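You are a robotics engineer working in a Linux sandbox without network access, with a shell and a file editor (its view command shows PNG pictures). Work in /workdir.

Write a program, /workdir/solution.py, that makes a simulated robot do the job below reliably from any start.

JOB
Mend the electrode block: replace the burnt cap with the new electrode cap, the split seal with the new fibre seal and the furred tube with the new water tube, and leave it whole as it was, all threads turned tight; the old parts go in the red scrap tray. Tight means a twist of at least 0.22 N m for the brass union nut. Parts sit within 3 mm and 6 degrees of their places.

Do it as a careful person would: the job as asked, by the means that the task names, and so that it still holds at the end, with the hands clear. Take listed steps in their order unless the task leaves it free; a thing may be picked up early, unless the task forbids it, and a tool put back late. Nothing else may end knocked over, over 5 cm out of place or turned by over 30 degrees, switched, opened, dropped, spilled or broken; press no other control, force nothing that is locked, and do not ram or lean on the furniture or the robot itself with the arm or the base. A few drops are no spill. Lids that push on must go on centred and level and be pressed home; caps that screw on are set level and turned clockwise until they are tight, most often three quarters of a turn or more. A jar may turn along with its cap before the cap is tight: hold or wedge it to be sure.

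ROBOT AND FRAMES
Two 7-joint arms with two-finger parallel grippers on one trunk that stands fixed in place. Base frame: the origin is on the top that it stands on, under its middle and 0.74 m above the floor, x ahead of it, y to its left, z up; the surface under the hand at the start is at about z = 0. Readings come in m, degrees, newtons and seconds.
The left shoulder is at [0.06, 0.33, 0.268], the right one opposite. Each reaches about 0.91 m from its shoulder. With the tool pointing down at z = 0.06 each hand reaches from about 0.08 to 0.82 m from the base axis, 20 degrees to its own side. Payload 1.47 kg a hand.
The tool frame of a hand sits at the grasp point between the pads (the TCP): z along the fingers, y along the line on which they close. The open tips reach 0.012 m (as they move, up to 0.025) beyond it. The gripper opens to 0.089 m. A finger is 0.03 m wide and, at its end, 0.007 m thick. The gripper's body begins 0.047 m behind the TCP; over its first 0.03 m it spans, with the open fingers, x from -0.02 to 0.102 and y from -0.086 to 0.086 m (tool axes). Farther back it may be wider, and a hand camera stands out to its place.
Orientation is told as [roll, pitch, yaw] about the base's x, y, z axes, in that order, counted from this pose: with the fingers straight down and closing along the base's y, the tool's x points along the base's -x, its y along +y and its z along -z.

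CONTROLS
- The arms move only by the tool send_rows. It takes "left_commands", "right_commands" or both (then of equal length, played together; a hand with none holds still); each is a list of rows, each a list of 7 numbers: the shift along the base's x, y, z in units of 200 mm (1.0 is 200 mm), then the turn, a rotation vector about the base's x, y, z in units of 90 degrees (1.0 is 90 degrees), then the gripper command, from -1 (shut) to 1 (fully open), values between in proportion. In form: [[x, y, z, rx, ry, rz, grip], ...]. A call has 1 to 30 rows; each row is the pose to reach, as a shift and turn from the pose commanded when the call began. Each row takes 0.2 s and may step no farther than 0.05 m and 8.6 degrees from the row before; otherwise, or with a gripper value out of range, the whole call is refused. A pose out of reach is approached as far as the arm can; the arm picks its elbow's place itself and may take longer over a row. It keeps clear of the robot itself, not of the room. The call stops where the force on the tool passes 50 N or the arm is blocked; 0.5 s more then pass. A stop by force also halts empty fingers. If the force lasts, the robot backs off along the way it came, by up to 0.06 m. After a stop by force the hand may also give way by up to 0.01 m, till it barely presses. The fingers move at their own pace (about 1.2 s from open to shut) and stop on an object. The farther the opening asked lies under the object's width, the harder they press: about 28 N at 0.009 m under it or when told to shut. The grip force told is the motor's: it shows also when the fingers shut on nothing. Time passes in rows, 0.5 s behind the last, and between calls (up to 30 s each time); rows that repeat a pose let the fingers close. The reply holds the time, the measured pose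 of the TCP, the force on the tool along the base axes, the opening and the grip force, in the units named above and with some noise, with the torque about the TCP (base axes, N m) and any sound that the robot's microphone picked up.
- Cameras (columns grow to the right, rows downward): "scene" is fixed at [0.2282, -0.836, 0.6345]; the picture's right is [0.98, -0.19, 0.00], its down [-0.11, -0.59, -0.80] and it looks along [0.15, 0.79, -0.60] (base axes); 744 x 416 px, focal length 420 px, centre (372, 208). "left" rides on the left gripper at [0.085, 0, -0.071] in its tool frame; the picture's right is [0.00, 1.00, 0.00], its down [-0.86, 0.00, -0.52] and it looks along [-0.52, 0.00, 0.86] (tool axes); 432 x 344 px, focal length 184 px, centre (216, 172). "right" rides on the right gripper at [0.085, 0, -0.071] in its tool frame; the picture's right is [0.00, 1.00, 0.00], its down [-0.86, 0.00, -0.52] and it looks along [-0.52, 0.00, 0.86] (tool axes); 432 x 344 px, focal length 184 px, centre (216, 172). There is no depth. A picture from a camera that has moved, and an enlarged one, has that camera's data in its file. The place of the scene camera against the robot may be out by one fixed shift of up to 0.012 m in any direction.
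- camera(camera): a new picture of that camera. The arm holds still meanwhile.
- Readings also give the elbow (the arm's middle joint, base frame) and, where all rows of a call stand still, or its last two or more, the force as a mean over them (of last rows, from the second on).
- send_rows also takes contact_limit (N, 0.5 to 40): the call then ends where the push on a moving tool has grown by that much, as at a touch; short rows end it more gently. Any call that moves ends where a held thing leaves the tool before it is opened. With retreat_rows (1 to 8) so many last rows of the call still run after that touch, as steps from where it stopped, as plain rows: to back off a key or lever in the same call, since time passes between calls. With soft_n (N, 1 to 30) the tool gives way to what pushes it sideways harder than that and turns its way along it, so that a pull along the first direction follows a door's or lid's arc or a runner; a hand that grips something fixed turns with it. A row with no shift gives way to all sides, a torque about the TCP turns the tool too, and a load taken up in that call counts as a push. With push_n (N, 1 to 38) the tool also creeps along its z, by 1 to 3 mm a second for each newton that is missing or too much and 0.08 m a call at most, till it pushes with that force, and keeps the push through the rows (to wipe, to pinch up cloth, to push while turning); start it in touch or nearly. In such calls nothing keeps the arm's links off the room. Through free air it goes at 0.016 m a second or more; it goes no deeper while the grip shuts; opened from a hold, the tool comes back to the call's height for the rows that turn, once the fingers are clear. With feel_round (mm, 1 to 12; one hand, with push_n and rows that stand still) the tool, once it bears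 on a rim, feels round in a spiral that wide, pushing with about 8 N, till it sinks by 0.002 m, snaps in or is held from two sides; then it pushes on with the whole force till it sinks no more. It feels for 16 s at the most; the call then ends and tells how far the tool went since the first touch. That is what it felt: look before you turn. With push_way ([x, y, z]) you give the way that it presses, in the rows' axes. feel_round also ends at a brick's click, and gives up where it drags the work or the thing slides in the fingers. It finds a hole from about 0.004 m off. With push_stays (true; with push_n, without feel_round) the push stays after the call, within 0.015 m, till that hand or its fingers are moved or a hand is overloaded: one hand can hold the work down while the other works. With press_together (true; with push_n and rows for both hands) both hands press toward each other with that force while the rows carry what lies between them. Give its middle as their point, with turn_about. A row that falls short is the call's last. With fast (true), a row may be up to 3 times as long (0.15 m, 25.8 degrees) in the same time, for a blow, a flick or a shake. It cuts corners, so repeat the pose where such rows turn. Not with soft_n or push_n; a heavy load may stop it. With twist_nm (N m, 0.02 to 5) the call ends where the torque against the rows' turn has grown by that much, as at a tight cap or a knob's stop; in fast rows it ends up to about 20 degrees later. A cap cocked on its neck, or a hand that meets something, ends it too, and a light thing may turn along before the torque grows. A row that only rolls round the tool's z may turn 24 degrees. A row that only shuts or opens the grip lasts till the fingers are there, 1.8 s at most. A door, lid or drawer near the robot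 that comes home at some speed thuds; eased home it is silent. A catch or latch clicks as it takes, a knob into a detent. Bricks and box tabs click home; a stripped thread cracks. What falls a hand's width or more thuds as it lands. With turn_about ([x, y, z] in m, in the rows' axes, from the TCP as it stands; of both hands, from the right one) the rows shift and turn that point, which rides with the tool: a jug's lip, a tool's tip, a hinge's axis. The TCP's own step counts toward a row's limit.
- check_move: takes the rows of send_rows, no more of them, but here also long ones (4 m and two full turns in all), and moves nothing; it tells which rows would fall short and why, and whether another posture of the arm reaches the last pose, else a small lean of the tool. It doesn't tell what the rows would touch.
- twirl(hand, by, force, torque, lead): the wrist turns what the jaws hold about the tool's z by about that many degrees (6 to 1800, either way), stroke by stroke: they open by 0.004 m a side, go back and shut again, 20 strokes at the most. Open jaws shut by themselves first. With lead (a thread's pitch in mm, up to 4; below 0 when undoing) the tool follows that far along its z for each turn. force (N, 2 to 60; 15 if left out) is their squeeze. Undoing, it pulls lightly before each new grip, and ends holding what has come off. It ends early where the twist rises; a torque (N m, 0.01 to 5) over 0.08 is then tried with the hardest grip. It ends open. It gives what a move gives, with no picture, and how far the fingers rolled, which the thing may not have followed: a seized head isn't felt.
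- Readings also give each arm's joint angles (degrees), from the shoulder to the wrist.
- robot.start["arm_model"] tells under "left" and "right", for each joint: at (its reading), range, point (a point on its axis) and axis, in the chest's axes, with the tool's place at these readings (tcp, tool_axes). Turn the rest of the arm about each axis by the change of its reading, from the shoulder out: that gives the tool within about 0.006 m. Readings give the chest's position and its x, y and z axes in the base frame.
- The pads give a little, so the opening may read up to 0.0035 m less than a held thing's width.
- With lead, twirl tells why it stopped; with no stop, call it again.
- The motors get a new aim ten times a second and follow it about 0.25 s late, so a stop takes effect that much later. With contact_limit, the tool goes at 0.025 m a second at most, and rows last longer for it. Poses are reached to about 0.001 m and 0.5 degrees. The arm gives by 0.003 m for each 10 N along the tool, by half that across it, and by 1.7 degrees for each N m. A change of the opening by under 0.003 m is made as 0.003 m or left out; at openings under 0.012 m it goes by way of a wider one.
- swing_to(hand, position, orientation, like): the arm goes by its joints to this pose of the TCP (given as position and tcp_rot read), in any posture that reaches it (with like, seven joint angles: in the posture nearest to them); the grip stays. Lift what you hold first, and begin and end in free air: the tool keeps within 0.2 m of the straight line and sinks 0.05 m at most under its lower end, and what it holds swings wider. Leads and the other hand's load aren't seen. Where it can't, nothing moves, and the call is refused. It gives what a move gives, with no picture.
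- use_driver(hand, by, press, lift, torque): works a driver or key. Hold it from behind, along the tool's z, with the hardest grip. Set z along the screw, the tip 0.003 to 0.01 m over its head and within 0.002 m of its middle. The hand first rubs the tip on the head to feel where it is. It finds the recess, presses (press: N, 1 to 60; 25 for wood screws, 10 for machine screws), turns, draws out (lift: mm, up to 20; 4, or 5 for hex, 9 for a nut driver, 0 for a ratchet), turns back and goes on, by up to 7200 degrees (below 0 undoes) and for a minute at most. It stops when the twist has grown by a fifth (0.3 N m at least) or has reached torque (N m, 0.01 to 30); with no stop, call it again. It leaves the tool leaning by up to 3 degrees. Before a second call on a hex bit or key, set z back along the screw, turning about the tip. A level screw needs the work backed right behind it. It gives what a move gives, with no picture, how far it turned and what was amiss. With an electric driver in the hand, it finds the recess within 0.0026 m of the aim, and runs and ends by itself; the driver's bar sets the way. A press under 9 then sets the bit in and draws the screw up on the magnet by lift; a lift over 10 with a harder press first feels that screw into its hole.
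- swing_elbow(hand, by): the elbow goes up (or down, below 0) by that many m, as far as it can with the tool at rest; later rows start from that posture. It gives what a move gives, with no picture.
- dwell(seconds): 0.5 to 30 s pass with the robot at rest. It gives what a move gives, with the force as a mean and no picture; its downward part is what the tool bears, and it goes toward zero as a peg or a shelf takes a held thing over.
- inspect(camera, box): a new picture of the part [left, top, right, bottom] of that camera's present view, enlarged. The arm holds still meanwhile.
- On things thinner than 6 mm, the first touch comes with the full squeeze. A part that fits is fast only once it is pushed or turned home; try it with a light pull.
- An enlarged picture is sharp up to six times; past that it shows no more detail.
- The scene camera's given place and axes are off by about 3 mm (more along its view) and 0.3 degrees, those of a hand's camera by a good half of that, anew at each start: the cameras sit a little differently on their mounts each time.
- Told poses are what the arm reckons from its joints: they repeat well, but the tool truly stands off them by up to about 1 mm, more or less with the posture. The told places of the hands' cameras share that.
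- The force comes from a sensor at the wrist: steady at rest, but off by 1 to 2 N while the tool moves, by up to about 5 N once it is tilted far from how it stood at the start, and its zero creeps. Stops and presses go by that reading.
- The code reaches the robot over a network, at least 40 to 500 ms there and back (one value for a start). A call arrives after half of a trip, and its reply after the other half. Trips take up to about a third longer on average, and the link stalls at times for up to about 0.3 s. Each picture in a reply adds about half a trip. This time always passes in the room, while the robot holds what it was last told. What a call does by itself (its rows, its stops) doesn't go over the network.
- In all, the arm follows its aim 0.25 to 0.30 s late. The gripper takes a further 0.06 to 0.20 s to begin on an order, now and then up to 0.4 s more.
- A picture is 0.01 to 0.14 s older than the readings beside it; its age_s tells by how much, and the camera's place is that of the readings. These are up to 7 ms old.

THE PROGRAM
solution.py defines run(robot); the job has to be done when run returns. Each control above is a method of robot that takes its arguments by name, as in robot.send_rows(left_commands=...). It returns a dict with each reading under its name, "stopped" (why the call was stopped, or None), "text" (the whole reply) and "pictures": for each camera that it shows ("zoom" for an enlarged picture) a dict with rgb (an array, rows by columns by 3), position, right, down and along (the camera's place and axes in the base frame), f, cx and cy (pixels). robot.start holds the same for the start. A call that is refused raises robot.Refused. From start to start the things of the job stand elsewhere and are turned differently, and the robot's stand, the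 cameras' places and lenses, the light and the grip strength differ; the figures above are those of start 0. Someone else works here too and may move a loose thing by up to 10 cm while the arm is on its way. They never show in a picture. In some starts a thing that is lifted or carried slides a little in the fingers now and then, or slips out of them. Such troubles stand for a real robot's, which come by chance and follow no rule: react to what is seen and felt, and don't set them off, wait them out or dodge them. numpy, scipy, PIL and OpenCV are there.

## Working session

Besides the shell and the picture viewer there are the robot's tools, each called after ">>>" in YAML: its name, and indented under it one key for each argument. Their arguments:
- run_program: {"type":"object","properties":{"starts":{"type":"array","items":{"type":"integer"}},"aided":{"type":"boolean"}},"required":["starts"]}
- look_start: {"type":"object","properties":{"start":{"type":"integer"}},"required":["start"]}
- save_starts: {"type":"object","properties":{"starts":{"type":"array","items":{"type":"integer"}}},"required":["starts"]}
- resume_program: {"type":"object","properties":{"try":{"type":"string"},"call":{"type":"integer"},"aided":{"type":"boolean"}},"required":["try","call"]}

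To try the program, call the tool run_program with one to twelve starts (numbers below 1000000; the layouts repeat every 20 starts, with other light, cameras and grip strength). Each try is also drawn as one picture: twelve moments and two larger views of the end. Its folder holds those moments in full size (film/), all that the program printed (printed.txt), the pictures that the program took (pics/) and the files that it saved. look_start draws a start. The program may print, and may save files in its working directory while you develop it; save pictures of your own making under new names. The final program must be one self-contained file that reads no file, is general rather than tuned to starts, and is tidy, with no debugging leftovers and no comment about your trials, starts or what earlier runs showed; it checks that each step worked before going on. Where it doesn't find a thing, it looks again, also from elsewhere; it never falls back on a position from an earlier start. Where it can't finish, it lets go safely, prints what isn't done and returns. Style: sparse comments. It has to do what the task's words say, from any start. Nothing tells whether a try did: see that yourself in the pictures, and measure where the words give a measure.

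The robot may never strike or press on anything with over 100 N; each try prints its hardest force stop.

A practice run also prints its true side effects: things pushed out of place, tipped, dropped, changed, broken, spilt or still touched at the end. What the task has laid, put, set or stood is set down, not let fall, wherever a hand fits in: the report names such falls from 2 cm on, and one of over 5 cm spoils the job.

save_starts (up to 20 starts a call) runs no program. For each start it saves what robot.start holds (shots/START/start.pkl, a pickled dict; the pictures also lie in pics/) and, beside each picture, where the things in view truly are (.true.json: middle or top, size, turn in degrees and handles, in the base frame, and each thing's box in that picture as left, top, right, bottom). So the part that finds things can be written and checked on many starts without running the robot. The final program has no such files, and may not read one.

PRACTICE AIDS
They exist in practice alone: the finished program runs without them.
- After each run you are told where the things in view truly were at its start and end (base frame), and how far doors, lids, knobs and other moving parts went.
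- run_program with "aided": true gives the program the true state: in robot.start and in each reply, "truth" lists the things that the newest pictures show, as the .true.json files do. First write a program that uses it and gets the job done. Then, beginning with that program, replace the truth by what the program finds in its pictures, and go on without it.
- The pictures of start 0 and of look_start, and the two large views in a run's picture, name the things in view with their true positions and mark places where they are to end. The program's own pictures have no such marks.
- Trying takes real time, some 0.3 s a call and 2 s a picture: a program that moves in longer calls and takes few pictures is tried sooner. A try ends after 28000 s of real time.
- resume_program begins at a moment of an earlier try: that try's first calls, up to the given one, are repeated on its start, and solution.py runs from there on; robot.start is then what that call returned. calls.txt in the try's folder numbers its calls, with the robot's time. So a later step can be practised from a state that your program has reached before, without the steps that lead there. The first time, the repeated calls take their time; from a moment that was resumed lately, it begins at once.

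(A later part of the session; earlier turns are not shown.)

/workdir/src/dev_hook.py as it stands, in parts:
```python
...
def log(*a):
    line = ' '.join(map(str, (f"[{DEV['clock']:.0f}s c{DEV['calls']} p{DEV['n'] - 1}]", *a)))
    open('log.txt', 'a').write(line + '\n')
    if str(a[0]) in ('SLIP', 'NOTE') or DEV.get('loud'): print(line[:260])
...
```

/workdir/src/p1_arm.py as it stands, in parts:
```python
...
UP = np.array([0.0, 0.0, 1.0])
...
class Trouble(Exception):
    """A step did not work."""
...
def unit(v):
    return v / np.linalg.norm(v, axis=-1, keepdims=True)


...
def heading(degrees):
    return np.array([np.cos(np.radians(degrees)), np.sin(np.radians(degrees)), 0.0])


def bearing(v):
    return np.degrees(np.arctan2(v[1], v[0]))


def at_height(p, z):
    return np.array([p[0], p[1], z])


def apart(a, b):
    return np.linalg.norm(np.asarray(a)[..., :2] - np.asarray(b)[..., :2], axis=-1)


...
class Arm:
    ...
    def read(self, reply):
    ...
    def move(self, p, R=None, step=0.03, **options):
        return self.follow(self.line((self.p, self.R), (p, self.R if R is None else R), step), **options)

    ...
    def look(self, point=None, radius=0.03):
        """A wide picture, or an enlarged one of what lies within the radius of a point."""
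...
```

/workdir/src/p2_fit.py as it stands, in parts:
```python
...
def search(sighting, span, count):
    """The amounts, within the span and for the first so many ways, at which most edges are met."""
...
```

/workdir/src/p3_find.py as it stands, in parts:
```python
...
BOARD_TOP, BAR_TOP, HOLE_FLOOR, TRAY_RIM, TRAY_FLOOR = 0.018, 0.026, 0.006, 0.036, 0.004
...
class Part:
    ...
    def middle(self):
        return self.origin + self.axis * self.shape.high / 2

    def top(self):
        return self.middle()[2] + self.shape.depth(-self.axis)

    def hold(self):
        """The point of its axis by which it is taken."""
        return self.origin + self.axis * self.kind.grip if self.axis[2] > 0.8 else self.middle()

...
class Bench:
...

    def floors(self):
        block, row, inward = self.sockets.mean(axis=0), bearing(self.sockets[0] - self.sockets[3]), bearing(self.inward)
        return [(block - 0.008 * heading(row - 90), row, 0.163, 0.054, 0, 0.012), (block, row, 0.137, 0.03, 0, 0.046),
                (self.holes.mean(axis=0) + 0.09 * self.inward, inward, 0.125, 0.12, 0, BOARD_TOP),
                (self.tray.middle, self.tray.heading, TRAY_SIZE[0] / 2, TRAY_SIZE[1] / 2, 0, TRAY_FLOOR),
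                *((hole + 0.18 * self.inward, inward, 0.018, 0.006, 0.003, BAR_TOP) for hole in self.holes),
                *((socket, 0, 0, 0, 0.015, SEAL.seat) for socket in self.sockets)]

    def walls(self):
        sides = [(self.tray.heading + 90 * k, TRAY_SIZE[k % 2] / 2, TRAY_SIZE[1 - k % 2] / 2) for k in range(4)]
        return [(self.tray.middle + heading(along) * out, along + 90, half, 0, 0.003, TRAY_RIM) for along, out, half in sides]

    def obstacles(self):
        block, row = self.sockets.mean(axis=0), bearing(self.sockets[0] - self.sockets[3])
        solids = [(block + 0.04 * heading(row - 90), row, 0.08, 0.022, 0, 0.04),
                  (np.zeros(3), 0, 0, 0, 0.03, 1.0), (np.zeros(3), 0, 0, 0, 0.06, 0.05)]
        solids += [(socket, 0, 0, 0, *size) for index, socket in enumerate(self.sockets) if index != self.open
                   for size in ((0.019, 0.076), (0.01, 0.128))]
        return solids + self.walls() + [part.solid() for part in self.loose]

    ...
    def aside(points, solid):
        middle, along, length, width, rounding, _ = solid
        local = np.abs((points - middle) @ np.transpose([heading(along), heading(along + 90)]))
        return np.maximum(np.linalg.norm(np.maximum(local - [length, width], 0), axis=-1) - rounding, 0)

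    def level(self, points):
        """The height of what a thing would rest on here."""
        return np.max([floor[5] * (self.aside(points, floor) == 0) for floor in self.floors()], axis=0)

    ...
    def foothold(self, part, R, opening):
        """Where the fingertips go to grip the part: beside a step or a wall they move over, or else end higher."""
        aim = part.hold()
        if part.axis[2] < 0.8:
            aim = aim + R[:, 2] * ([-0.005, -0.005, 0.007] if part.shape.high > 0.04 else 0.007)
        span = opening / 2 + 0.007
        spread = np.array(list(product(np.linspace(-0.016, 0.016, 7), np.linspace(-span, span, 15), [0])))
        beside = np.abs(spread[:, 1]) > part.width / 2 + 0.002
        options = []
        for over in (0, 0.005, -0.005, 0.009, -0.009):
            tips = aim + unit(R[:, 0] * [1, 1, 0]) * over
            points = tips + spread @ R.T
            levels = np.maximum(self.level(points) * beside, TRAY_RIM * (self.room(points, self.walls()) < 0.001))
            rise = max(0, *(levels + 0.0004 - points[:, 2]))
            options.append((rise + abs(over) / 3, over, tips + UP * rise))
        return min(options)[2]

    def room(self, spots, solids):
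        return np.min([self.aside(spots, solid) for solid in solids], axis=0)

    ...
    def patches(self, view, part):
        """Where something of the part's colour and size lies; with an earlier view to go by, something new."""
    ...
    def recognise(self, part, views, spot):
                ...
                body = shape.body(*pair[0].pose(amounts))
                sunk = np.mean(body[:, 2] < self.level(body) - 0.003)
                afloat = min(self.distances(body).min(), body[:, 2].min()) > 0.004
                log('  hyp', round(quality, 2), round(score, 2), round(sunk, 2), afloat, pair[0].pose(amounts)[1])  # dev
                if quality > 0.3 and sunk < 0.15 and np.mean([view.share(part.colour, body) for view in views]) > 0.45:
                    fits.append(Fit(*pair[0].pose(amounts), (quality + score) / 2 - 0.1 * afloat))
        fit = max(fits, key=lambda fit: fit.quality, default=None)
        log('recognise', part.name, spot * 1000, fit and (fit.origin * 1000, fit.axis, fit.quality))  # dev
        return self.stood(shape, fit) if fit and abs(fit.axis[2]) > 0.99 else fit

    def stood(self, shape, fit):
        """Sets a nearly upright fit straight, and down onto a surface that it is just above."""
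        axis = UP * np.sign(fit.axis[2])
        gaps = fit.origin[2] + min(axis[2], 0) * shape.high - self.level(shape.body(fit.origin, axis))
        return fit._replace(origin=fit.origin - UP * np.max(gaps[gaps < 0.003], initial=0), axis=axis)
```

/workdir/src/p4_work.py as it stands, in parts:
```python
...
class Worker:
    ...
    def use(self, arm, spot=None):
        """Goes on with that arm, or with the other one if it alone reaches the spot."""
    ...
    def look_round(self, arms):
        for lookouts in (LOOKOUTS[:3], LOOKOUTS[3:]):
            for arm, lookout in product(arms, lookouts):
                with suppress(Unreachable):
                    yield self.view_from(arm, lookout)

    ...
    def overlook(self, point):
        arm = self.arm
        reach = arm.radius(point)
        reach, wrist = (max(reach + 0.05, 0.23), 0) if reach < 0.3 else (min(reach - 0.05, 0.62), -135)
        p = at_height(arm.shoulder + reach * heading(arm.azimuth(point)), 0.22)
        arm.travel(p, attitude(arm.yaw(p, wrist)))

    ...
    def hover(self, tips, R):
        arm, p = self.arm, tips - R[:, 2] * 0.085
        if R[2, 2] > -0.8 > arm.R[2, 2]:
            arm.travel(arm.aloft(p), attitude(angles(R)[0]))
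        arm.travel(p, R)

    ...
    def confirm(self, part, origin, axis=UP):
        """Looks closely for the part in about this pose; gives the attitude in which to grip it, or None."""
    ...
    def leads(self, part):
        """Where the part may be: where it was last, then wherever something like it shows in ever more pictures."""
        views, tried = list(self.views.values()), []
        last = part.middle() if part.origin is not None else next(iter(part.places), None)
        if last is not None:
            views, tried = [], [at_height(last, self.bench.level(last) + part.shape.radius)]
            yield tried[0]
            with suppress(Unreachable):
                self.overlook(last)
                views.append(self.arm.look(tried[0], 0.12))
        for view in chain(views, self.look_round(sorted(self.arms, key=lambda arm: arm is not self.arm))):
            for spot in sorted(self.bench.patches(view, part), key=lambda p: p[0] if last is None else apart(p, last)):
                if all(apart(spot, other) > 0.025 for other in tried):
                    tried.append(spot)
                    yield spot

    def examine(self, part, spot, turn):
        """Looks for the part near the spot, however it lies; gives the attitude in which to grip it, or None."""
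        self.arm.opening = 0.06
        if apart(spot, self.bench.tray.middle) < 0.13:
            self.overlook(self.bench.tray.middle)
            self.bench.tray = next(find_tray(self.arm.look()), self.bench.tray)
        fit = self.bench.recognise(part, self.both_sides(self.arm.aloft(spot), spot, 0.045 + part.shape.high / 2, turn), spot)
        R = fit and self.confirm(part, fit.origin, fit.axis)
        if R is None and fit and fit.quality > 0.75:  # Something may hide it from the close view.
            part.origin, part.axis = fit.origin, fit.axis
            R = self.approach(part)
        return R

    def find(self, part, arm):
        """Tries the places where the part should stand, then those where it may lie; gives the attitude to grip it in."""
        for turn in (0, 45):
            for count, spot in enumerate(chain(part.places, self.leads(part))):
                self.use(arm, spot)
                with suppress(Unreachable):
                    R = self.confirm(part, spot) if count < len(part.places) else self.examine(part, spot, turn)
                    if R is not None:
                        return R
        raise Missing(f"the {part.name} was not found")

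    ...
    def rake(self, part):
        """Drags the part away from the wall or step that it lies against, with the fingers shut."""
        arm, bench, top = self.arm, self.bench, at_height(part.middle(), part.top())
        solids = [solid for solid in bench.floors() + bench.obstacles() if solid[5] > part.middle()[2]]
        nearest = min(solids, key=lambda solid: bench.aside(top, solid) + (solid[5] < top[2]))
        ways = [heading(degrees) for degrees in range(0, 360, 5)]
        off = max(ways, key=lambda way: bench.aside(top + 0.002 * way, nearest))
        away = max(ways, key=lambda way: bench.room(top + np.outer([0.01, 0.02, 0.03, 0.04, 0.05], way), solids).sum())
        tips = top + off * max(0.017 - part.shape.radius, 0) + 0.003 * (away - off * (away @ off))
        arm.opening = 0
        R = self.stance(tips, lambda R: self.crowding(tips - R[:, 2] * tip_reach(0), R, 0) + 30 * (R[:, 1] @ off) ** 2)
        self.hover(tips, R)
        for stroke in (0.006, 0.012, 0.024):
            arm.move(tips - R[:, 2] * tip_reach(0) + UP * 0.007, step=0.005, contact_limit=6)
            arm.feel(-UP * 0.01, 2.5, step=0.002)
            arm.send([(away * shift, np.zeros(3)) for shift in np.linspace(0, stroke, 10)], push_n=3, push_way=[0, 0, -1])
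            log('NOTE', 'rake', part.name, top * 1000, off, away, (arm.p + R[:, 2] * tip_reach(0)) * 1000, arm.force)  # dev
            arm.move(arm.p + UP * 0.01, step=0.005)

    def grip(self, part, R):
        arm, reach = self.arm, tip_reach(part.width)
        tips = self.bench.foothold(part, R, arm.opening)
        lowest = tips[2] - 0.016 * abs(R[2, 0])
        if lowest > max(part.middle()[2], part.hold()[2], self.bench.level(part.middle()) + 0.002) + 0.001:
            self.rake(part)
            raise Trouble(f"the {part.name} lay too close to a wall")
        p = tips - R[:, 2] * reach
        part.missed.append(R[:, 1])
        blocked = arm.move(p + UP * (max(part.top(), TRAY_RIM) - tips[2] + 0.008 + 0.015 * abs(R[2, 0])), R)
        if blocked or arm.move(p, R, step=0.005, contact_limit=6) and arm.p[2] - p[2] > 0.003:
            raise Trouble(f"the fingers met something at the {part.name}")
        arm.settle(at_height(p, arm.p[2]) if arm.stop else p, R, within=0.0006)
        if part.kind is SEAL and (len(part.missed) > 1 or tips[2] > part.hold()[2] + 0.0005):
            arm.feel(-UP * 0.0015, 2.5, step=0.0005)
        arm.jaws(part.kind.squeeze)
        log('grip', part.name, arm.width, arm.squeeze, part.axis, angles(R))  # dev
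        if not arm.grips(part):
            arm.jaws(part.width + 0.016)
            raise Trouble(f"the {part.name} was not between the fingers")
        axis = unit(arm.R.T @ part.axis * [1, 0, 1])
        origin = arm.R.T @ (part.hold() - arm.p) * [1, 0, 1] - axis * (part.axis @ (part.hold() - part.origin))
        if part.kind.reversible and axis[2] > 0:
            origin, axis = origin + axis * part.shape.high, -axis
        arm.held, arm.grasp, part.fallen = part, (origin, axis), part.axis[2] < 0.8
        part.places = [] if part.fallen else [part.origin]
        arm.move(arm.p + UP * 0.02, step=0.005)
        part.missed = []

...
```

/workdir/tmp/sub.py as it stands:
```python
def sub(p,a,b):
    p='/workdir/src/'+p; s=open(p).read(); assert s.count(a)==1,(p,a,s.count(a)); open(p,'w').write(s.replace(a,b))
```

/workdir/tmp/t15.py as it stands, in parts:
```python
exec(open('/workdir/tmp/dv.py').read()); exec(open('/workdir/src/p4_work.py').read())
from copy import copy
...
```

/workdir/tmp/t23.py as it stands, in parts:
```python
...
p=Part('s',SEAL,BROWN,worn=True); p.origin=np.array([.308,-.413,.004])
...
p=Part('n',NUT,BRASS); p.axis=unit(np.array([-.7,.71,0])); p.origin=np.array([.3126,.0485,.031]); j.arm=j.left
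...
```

```bash
cd /workdir; cat tmp/dv.py | head -60; cat tmp/show.py; ls runs/053_start8 | sed -n 85,135p | tr '\n' ' '
```

```text
import pickle, glob, types, sys
exec(open('/workdir/src/p1_arm.py').read()); exec(open('/workdir/src/p2_fit.py').read()); exec(open('/workdir/src/p2_shapes.py').read()); exec(open('/workdir/src/p3_find.py').read())
np.set_printoptions(precision=2, suppress=True, linewidth=160)
def load(f, mount=None):
    p = pickle.load(open(glob.glob(f)[0], 'rb'))
    v = View(p, types.SimpleNamespace(p=p['p'], R=p['R'], width=p['width'], mount=p.get('mount', np.zeros(6)) if mount is None else mount), p.get('white', None if p['P'] is None else np.float32([140,133,124]))); v.d = p
    return v
def draw(v, shape, o, a, k=2, pad=0.004):
    P, N = shape.contour(o, a, v.eye); P = P[v.shows(P)]
    u = v.project(P)
    im = cv2.resize(v.rgb[..., ::-1], None, fx=k, fy=k, interpolation=cv2.INTER_CUBIC)
    im = np.clip(255 * (im / 255.) ** 0.7, 0, 255).astype(np.uint8)
    for x, y in (u + 0.5) * k - 0.5: cv2.circle(im, (int(round(x)), int(round(y))), 1 if k > 2 else 0, (0, 255, 0), -1)
    lo = np.maximum((u.min(0) - 12) * k, 0).astype(int); hi = ((u.max(0) + 12) * k).astype(int)
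    return im[lo[1]:hi[1], lo[0]:hi[0]]
def sheet(ims, out='/workdir/tmp/a.png', W=1500):
    rows = [[]]
    for i in ims:
        if sum(j.shape[1] for j in rows[-1]) + i.shape[1] > W and rows[-1]: rows.append([])
        rows[-1].append(i)
    R = []
    for r in rows:
        H = max(i.shape[0] for i in r); r = np.hstack([np.pad(i, ((0, H - i.shape[0]), (0, 0), (0, 0))) for i in r])
        R.append(np.pad(r, ((0, 0), (0, max(0, W - r.shape[1])), (0, 0)))[:, :W])
    cv2.imwrite(out, np.vstack(R))
import sys,pickle,cv2,numpy as np
out,cols,w=sys.argv[1],int(sys.argv[2]),int(sys.argv[3])
ims=[]
for f in sys.argv[4:]:
    i=pickle.load(open(f,'rb'))['rgb'][...,::-1].copy(); i=cv2.resize(i,(w,int(w*344/432)),interpolation=cv2.INTER_AREA)
    cv2.putText(i,f.split('/')[-1][:-4],(3,12),0,0.4,(0,255,0),1); ims.append(i)
while len(ims)%cols: ims.append(np.zeros_like(ims[0]))
cv2.imwrite(out,np.vstack([np.hstack(ims[k:k+cols]) for k in range(0,len(ims),cols)]))
084_service.pkl 085_confirm.pkl 086_scrap.pkl 087_scrap.pkl 088_confirm.pkl 089_catch.pkl 090_confirm.pkl 091_both_sides.pkl 092_both_sides.pkl 093_leads.pkl 094_both_sides.pkl 095_both_sides.pkl 096_confirm.pkl 097_both_sides.pkl 098_both_sides.pkl 099_confirm.pkl 100_both_sides.pkl 101_both_sides.pkl 102_confirm.pkl 103_confirm.pkl 104_both_sides.pkl 105_both_sides.pkl 106_confirm.pkl 107_both_sides.pkl 108_both_sides.pkl 109_confirm.pkl 110_both_sides.pkl 111_both_sides.pkl 112_confirm.pkl 113_both_sides.pkl 114_both_sides.pkl 115_confirm.pkl 116_both_sides.pkl 117_both_sides.pkl 118_confirm.pkl 119_view_from.pkl 120_both_sides.pkl 121_both_sides.pkl 122_both_sides.pkl 123_both_sides.pkl 124_confirm.pkl 125_both_sides.pkl 126_both_sides.pkl 127_confirm.pkl 128_both_sides.pkl 129_both_sides.pkl 130_both_sides.pkl 131_both_sides.pkl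 132_confirm.pkl 133_view_from.pkl 134_both_sides.pkl 
```

```bash
cd /workdir
python tmp/show.py tmp/a.png 3 500 runs/053_start8/089_*.pkl runs/053_start8/09[0-4]_*.pkl runs/053_start6/01[2-4]_*.pkl; grep -n 'recognise\|SLIP\|grip\|colour\|locate' runs/053_start8/log.txt | sed -n '/SLIP tube/,$p' | cut -c1-190 | head -60
```

```text
234:[837s c455 p88] SLIP tube [399.95  16.82 152.87] 0.0 22.9
235:[840s c459 p90] locate [401.95  16.31  29.89] off [ 2.01  0.19 -0.  ] q 0.25
236:[840s c459 p90]    colour tube 0.0
245:[843s c463 p92] recognise tube [399.99  16.74  66.  ] None
254:[857s c470 p95] recognise tube [353.75  16.6   16.16] (array([335.31,  25.29,   7.91]), array([ 0.29, -0.27,  0.92]), np.float64(0.6027911832232766))
255:[868s c473 p96] locate [340.66  28.7    7.91] off [ 5.36  3.41 -0.  ] q 0.19
256:[868s c473 p96]    colour tube 0.44
265:[874s c477 p98] recognise tube [353.69 -52.07  16.36] (array([353.42, -55.44,   4.62]), array([0.27, 0.19, 0.94]), np.float64(0.7066240836882297))
266:[884s c479 p99] locate [353.24 -53.14   4.62] off [-0.18  2.31  0.  ] q 0.17
267:[884s c479 p99]    colour tube 0.46
276:[888s c483 p101] recognise tube [353.86  85.94  16.18] (array([348.86,  86.39,   6.24]), array([-0.18, -0.24,  0.95]), np.float64(0.6634341371979242))
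277:[897s c485 p102] locate [352.65  79.47   6.24] off [ 3.79 -6.92  0.  ] q 0.39
278:[897s c485 p102]    colour tube 0.9
279:[898s c487 p103] locate [352.51  78.39   6.24] off [-0.13 -1.08  0.  ] q 0.19
280:[898s c487 p103]    colour tube 0.92
289:[903s c491 p105] recognise tube [ 339.05 -103.     16.55] (array([ 340.32, -118.58,    5.77]), array([1., 0., 0.]), np.float64(0.6260317522249644))
290:[914s c494 p106] locate [ 338.59 -117.24    5.77] off [-1.73  1.34 -0.  ] q 0.34
291:[914s c494 p106]    colour tube 1.0
300:[919s c498 p108] recognise tube [ 452.61 -118.81    4.67] (array([ 450.54, -111.87,    4.29]), array([-0.,  1., -0.]), np.float64(0.6226323366353783))
301:[926s c500 p109] locate [ 449.85 -115.7     4.29] off [-0.69 -3.83 -0.  ] q 0.35
302:[926s c500 p109]    colour tube 1.0
311:[932s c504 p111] recognise tube [353.93 154.98  16.39] (array([335.26, 145.79,   6.11]), array([-0.,  1.,  0.]), np.float64(0.6167814713112916))
312:[940s c506 p112] locate [336.37 150.34   6.11] off [1.11 4.55 0.01] q 0.35
313:[940s c506 p112]    colour tube 1.0
322:[945s c510 p114] recognise tube [470.32 197.49   4.75] (array([448.64, 158.19,  12.51]), array([-0.,  1., -0.]), np.float64(0.6295245511660092))
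323:[950s c512 p115] locate [444.35 167.01  12.52] off [-4.3   8.83  0.01] q 0.45
324:[950s c512 p115]    colour tube 0.01
333:[956s c516 p117] recognise tube [590.9  -31.02   6.75] (array([600.9 , -82.65,   4.51]), array([-0.  ,  1.  ,  0.01]), np.float64(0.589122515449041))
334:[961s c518 p118] locate [601.29 -82.22   4.51] off [ 0.38  0.43 -0.  ] q 0.34
335:[961s c518 p118]    colour tube 0.99
344:[975s c526 p121] recognise tube [504.09 341.83  57.14] None
353:[981s c530 p123] recognise tube [456.11 383.85  23.66] (array([454.84, 387.33,  15.35]), array([-0.04,  0.34,  0.94]), np.float64(0.6438291806644864))
354:[989s c532 p124] locate [455.09 387.44  15.36] off [0.24 0.1  0.  ] q 0.09
355:[989s c532 p124]    colour tube 0.88
364:[994s c536 p126] recognise tube [329.6  432.56  31.9 ] (array([295.74, 427.46,  26.09]), array([ 1.  ,  0.07, -0.01]), np.float64(0.6426637431111517))
365:[1001s c538 p127] locate [297.59 427.97  26.09] off [ 1.85  0.51 -0.  ] q 0.27
366:[1001s c538 p127]    colour tube 1.0
375:[1007s c542 p129] recognise tube [169.77 371.31   8.59] None
384:[1018s c548 p131] recognise tube [ 12.15 372.16   9.92] (array([ -4.52, 340.51,   0.9 ]), array([-0.42,  0.16,  0.9 ]), np.float64(0.6826045893321787))
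385:[1026s c551 p132] locate [ -5.05 335.13   0.9 ] off [-0.53 -5.38  0.  ] q 0.21
386:[1026s c551 p132]    colour tube 1.0
395:[1045s c561 p135] recognise tube [297.76  -3.66  26.87] (array([296.6 ,  -2.12,   7.71]), array([0.31, 0.2 , 0.93]), np.float64(0.5978614852163526))
396:[1054s c563 p136] locate [297.71  -4.23   7.71] off [ 1.12 -2.12  0.01] q 0.14
397:[1054s c563 p136]    colour tube 0.95
406:[1060s c567 p138] recognise tube [614.82 119.84   9.8 ] (array([620.9 , 104.76,   3.75]), array([0.51, 0.06, 0.86]), np.float64(0.585086339353913))
407:[1071s c570 p139] locate [622.89 106.84   3.74] off [ 1.99  2.08 -0.01] q 0.32
408:[1071s c570 p139]    colour tube 0.98
417:[1078s c574 p141] recognise tube [ 82.42 279.87   8.27] (array([ 93.29, 284.75,  -5.61]), array([-0.1 , -0.54,  0.84]), np.float64(0.7029581904633169))
418:[1086s c577 p142] locate [ 90.27 289.05  -5.6 ] off [-3.03  4.3   0.01] q 0.07
419:[1086s c577 p142]    colour tube 1.0
428:[1100s c584 p144] recognise tube [ 112.24 -363.79    6.53] None
437:[1108s c589 p146] recognise tube [  92.17 -382.31    6.96] None
446:[1143s c605 p150] recognise tube [281.76  48.88   6.84] None
455:[1177s c622 p155] recognise tube [ 426.89 -107.7    16.35] (array([ 450.3 , -111.39,    6.96]), array([-0.,  1.,  0.]), np.float64(0.620013369261464))
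456:[1184s c624 p156] locate [ 442.21 -113.33    6.96] off [-8.09 -1.94  0.  ] q 0.42
457:[1184s c624 p156]    colour tube 0.0
466:[1190s c628 p158] recognise tube [410.1  218.33  10.11] (array([431.75, 202.67,  13.17]), array([0.03, 0.39, 0.92]), np.float64(0.6507071531959522))
467:[1194s c630 p159] locate [430.7  201.47  13.17] off [-1.05 -1.2  -0.01] q 0.29
468:[1194s c630 p159]    colour tube 0.18
477:[1200s c634 p161] recognise tube [597.37 -64.8    4.32] (array([601.07, -83.82,   4.54]), array([-0.,  1.,  0.]), np.float64(0.5928050548026833))
```

View /workdir/tmp/a.png

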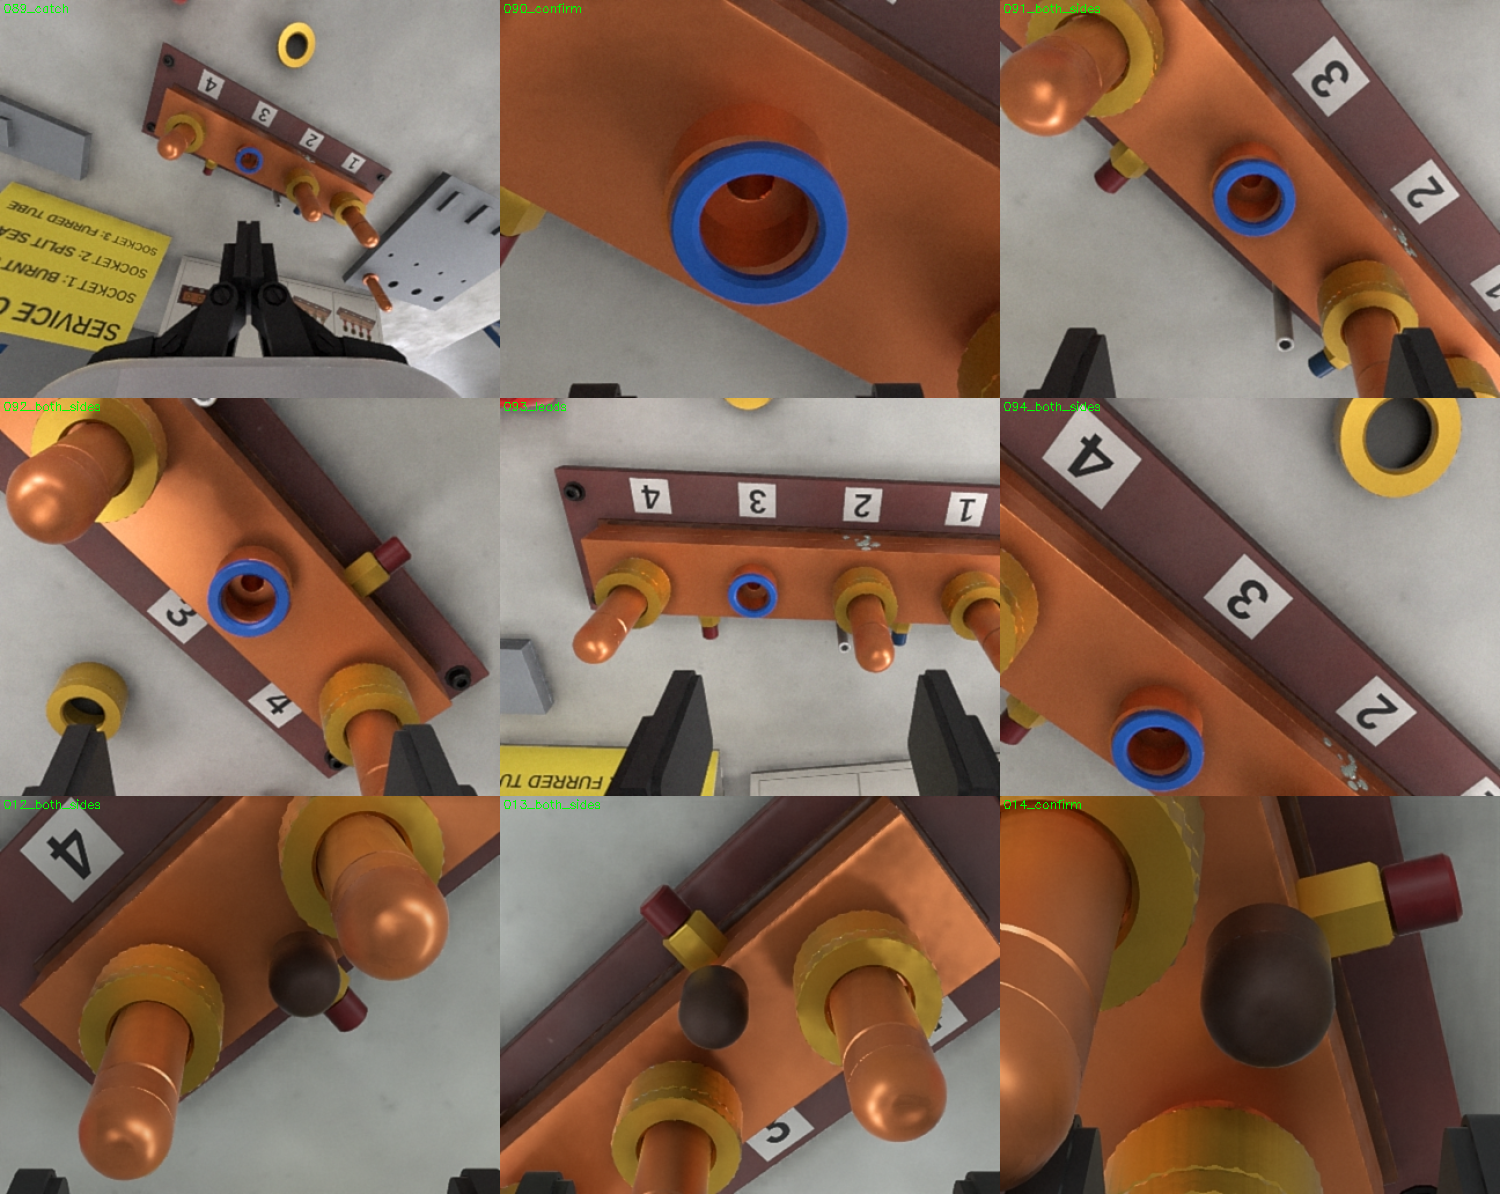

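```bash
cd /workdir && cat > tmp/t30.py <<'E'
import re,glob,collections
res=collections.defaultdict(list)
for f in sorted(glob.glob('runs/0[45]*/log.txt')):
    if int(f.split('/')[1][:3])<44: continue
    L=[l for l in open(f) if ' hyp ' not in l]
    for i,l in enumerate(L):
        m=re.search(r'recognise (\D+) \[.*float64\(([\d.]+)\)',l)
        if not m: continue
        out='none'
        for n in L[i+1:]:
            if 'recognise' in n: break
            g=re.search(r'\] grip (\D+) ([\d.]+) ([\d.]+)',n)
            if g: out='grip' if float(g[2])>0.004 else 'empty'; break
            if 'NOTE take' in n or 'rake' in n: out='tried'
        res[m[1],out].append((round(float(m[2]),2),f.split('/')[1]))
for k in sorted(res):
    v=sorted(res[k]); print(k,len(v),[a for a,b in v][:8],'..',[a for a,b in v][-4:], v[0][1] if k[1]=='grip' else v[-1][1])
E
python tmp/t30.py
```

```text
('burnt cap', 'empty') 5 [0.79, 0.82, 0.82, 0.82, 0.82] .. [0.82, 0.82, 0.82, 0.82] 044_start9
('burnt cap', 'grip') 11 [0.77, 0.84, 0.84, 0.87, 0.87, 0.88, 0.89, 0.89] .. [0.89, 0.92, 0.94, 0.95] 051_start14
('burnt cap', 'none') 29 [0.51, 0.52, 0.53, 0.53, 0.55, 0.55, 0.56, 0.57] .. [0.81, 0.81, 0.82, 0.89] 053_start6
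('burnt cap', 'tried') 5 [0.54, 0.59, 0.82, 0.84, 0.86] .. [0.59, 0.82, 0.84, 0.86] 045_start9
('furred tube', 'grip') 8 [0.75, 0.9, 0.94, 0.96, 0.96, 0.97, 0.98, 0.99] .. [0.96, 0.97, 0.98, 0.99] 050_start16
('new cap', 'empty') 1 [0.92] .. [0.92] 044_start4
('new cap', 'grip') 34 [0.77, 0.77, 0.77, 0.81, 0.82, 0.86, 0.87, 0.87] .. [0.95, 0.95, 0.96, 0.97] 044_start4
('new cap', 'none') 4 [0.65, 0.71, 0.72, 0.72] .. [0.65, 0.71, 0.72, 0.72] 050_start16
('nut', 'grip') 19 [0.78, 0.8, 0.81, 0.81, 0.81, 0.82, 0.82, 0.82] .. [0.92, 0.92, 0.92, 0.92] 050_start14
('nut', 'none') 1 [0.52] .. [0.52] 044_start3
('seal', 'grip') 22 [0.79, 0.81, 0.84, 0.84, 0.84, 0.85, 0.85, 0.86] .. [0.89, 0.9, 0.91, 0.92] 050_start14
('seal', 'none') 1 [0.71] .. [0.71] 050_start11
('seal', 'tried') 7 [0.77, 0.79, 0.85, 0.86, 0.89, 0.89, 0.92] .. [0.86, 0.89, 0.89, 0.92] 052_start11
('shank', 'grip') 15 [0.74, 0.78, 0.79, 0.81, 0.82, 0.82, 0.82, 0.83] .. [0.84, 0.84, 0.84, 0.86] 044_start2
('shank', 'none') 6 [0.82, 0.84, 0.84, 0.84, 0.85, 0.85] .. [0.84, 0.84, 0.85, 0.85] 050_start13
('split seal', 'grip') 4 [0.9, 0.91, 0.93, 0.94] .. [0.9, 0.91, 0.93, 0.94] 053_start6
('split seal', 'none') 2 [0.53, 0.63] .. [0.53, 0.63] 050_start13
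('tube', 'empty') 5 [0.62, 0.63, 0.65, 0.66, 0.67] .. [0.63, 0.65, 0.66, 0.67] 044_start9
('tube', 'grip') 8 [0.63, 0.64, 0.93, 0.94, 0.96, 0.97, 0.98, 0.98] .. [0.96, 0.97, 0.98, 0.98] 044_start5
('tube', 'none') 63 [0.48, 0.5, 0.53, 0.55, 0.55, 0.57, 0.57, 0.59] .. [0.68, 0.69, 0.7, 0.71] 053_start8
('tube', 'tried') 24 [0.47, 0.59, 0.59, 0.61, 0.62, 0.63, 0.65, 0.76] .. [1.02, 1.02, 1.03, 1.03] 053_start6
```

```bash
cd /workdir && cp -r src keep/src_v9 && cat tmp/t23.py && cat tmp/t20.py && python - <<'E'
exec(open('/workdir/tmp/sub.py').read())
sub('p3_find.py', '''        block, row = self.sockets.mean(axis=0), bearing(self.sockets[0] - self.sockets[3])
        solids = [(block + 0.04 * heading(row - 90), row, 0.08, 0.022, 0, 0.04),
                  (np.zeros(3), 0, 0, 0, 0.03, 1.0), (np.zeros(3), 0, 0, 0, 0.06, 0.05)]
''', '''        solids = [(self.behind(along, 0.044), 0, 0.008, 0, 0.008, 0.038) for along in (-0.06, 0.06)]
        solids += [(np.zeros(3), 0, 0, 0, 0.03, 1.0), (np.zeros(3), 0, 0, 0, 0.06, 0.05)]
''')
sub('p3_find.py', '''    def floors(self):
        block, row, inward = self.sockets.mean(axis=0), bearing(self.sockets[0] - self.sockets[3]), bearing(self.inward)
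        return [(block - 0.008 * heading(row - 90), row, 0.163, 0.054, 0, 0.012), (block, row, 0.137, 0.03, 0, 0.046),
''', '''    def behind(self, along, back):
        """A point counted from the middle of the block."""
        row = unit(self.sockets[0] - self.sockets[3])
        return self.sockets.mean(axis=0) + row * along + np.cross(row, UP) * back

    def floors(self):
        row, inward = bearing(self.sockets[0] - self.sockets[3]), bearing(self.inward)
        return [(self.behind(0, -0.008), row, 0.163, 0.054, 0, 0.012), (self.behind(0, 0), row, 0.137, 0.03, 0, 0.046),
''')
sub('p3_find.py', '''beside a step or a wall they move over, or else end higher."""
        aim = part.hold()
''', '''beside a step or a thing they move over, or else end higher."""
        aim = part.hold()
        others = [solid for solid in self.obstacles() if self.aside(aim, solid) > 0]
''')
sub('p3_find.py', '''            levels = np.maximum(self.level(points) * beside, TRAY_RIM * (self.room(points, self.walls()) < 0.001))
''', '''            levels = np.max([self.level(points) * beside] + [s[5] * (self.aside(points, s) < 0.001) for s in others], axis=0)
''')
sub('p3_find.py', '''    def room(self, spots, solids):
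''', '''    def fixes(self, part):
        """Whether the part stands in a socket or in a hole of the board."""
        return part.axis[2] > 0.8 and apart(part.origin, np.vstack([self.sockets, self.holes, self.small_holes])).min() < 0.006

    def room(self, spots, solids):
''')
sub('p4_work.py', '''        """Where the part may be: where it was last, then wherever something like it shows in ever more pictures."""
        views, tried = list(self.views.values()), []
        last = part.middle() if part.origin is not None else next(iter(part.places), None)
        if last is not None:
            views, tried = [], [at_height(last, self.bench.level(last) + part.shape.radius)]
            yield tried[0]
            with suppress(Unreachable):
                self.overlook(last)
                views.append(self.arm.look(tried[0], 0.12))
        for view in chain(views, self.look_round(sorted(self.arms, key=lambda arm: arm is not self.arm))):
            for spot in sorted(self.bench.patches(view, part), key=lambda p: p[0] if last is None else apart(p, last)):
                if all(apart(spot, other) > 0.025 for other in tried):
                    tried.append(spot)
                    yield spot
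''', '''        """Where the part may be: where it was last, wherever something like it shows, and where it would be hidden."""
        bench, views = self.bench, list(self.views.values())
        last = part.middle() if part.origin is not None else next(iter(part.places), None)
        nooks = [bench.behind(along, 0.055) for along in np.linspace(-0.14, 0.14, 6)]

        def nearest(spots):
            return sorted(spots, key=lambda spot: spot[0] if last is None else apart(spot, last))
        if last is not None:
            views, nooks = [], nooks + [last + 0.055 * heading(degrees) for degrees in range(0, 360, 60)]
            yield last
            with suppress(Unreachable):
                self.overlook(last)
                views.append(self.arm.look(at_height(last, bench.level(last)), 0.12))
        for view in chain(views, self.look_round(sorted(self.arms, key=lambda arm: arm is not self.arm))):
            yield from nearest(bench.patches(view, part))
        yield from nearest(nooks)
''')
sub('p4_work.py', '''        self.arm.opening = 0.06
        if apart(spot, self.bench.tray.middle) < 0.13:''', '''        self.arm.opening, spot = 0.06, at_height(spot, self.bench.level(spot) + part.shape.radius)
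        if apart(spot, self.bench.tray.middle) < 0.13:''')
sub('p4_work.py', '''        R = fit and self.confirm(part, fit.origin, fit.axis)
        if R is None and fit and fit.quality > 0.75:  # Something may hide it from the close view.
''', '''        R = fit and self.confirm(part, fit.origin, fit.axis)
        if R is None and fit:  # Something may hide it from the close view.
''')
sub('p4_work.py', '''            for count, spot in enumerate(chain(part.places, self.leads(part))):
                self.use(arm, spot)
                with suppress(Unreachable):
                    R = self.confirm(part, spot) if count < len(part.places) else self.examine(part, spot, turn)
                    if R is not None:
                        return R
''', '''            examined = []
            for count, spot in enumerate(chain(part.places, self.leads(part))):
                if any(apart(spot, other) < 0.025 for other in examined):
                    continue
                self.use(arm, spot)
                with suppress(Unreachable):
                    if count < len(part.places):
                        R = self.confirm(part, spot)
                    else:
                        examined.append(spot)
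                        R = self.examine(part, spot, turn)
                    if R is not None:
                        return R
''')
sub('p3_find.py', '''        return self.stood(shape, fit) if fit and abs(fit.axis[2]) > 0.99 else fit
''', '''        if fit and fit.quality > 0.73:
            return self.stood(shape, fit) if abs(fit.axis[2]) > 0.99 else fit
''')
sub('p4_work.py', '''        blocked = arm.move(p + UP * (max(part.top(), TRAY_RIM) - tips[2] + 0.008 + 0.015 * abs(R[2, 0])), R)
        if blocked or arm.move(p, R, step=0.005, contact_limit=6) and arm.p[2] - p[2] > 0.003:
            raise Trouble(f"the fingers met something at the {part.name}")
''', '''        over = p + UP * (max(part.top(), TRAY_RIM) - tips[2] + 0.008 + 0.015 * abs(R[2, 0]))
        if any(arm.move(goal, R, step=0.005, contact_limit=6) for goal in (over, p)) and arm.p[2] - p[2] > 0.003:
            if len(part.missed) > 1 and not self.bench.fixes(part):
                self.hover(part.hold(), R)
                self.rake(part)
            raise Trouble(f"the fingers met something at the {part.name}")
''')
sub('p4_work.py', '"""Drags the part away from the wall or step that it lies against, with the fingers shut."""', '"""Drags the part away from what it lies against, with the fingers shut."""')
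E
```

```text
__name__='x'; exec(open('/workdir/tmp/t20.py').read())
j=job_of(12); j.arm=j.right; b=j.bench
c=Part('cap',CAP,BURNT); c.origin=np.array([.321,-.371,.004]); b.loose.add(c)
p=Part('s',SEAL,BROWN,worn=True); p.origin=np.array([.308,-.413,.004])
t=time.time(); R=j.attack(p); print(angles(R), b.foothold(p,R,j.arm.opening)-p.hold(), time.time()-t)
p=Part('n',NUT,BRASS); p.axis=unit(np.array([-.7,.71,0])); p.origin=np.array([.3126,.0485,.031]); j.arm=j.left
R=j.attack(p); print(angles(R), b.foothold(p,R,j.arm.opening)-p.hold())
for n in range(20):
    j=job_of(n); b=j.bench; out=[]
    seen={}
    for f in glob.glob(f'/workdir/shots/{n}/pics/*.true.json'):
        d=json.load(open(f))
        for t in (d if isinstance(d,list) else d.get('things', d)):
            if t['name']=='electrode cap' and t['centre'][2]>.05: continue
            seen[t['name']]=t
    for name,kind,o,arm in [('cap',CAP,np.array(seen['electrode cap']['centre'])-UP*.011 if 'electrode cap' in seen else None,j.left),('seal',SEAL,np.array(seen['fibre seal']['centre'])-UP*.002 if 'fibre seal' in seen else None,j.left),('old',SEAL,b.sockets[1]+UP*.062,j.right),('tube',TUBE,b.sockets[2]+UP*.03,j.right)]:
        if o is None: continue
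        b.open=1 if name=='old' else 2 if name=='tube' else None
        j.arm=arm; p=Part(name,kind,BLUE); p.origin=o; R=j.attack(p)
        out.append(f"{name} w{arm.wrist(o,angles(R)[0]):5.0f} {((b.foothold(p,R,arm.opening)-p.hold())*1000).round(0)}")
    print(n,' | '.join(out))
import json,glob,pickle,time,types
for f in ('p1_arm','p2_fit','p2_shapes','p3_find','p4_work','p5_job'): exec(open(f'/workdir/src/{f}.py').read())
def log(*a): pass
np.set_printoptions(precision=3, suppress=True, linewidth=200)
def bench_of(n):
    seen={}
    for f in glob.glob(f'/workdir/shots/{n}/pics/*.true.json'):
        d=json.load(open(f))
        for t in (d if isinstance(d,list) else d.get('things', d)): seen[t['name']]=t
    c=np.array(seen['burnt cap']['centre'])*[1,1,0]
    sockets=c-np.outer(np.arange(4),[0,.07,0])
    t=seen['water tube']; X,Y=heading(t['yaw']),heading(t['yaw']+90)
    o=np.array(t['centre'])*[1,1,0]-.03*X-.03*Y+UP*.018
    holes=np.array([o+x*X+.09*Y for x in (-.09,-.03,.03,.09)])
    tr=seen['scrap tray']
    return Bench(sockets,holes,holes-.06*Y,Blob(np.array(tr['top']),.162,.122,tr['yaw']))
def job_of(n):
    st=pickle.load(open(f'/workdir/shots/{n}/start.pkl','rb'))
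    j=Job(types.SimpleNamespace(start=st)); j.bench=bench_of(n); return j
if __name__=='__main__':
  for n in range(20):
    try: j=job_of(n)
    except KeyError as e: print(n,'missing',e); continue
    out=[]
    for cur in (j.left,j.right):
        j.arm=cur; j.bench.loose=set()
        nut=Part('nut',NUT,BRASS); j.left.p=j.bench.sockets[1]
        nut.origin=min(j.bench.free_spots([j.left]),key=lambda s:apart(s,j.left.p)); j.bench.loose.add(nut)
        for k in range(2):
            t=time.time()
            try:
                spot,yaw=j.clearing(j.left); out.append(f'{cur.side[0]} {spot[:2]} yaw {yaw} w {j.left.wrist(spot,yaw):.0f} {time.time()-t:.1f}s'); cur.p=spot
            except Trouble as e: out.append(f'{cur.side[0]} NONE {time.time()-t:.1f}s')
    print(n,' | '.join(out))
```

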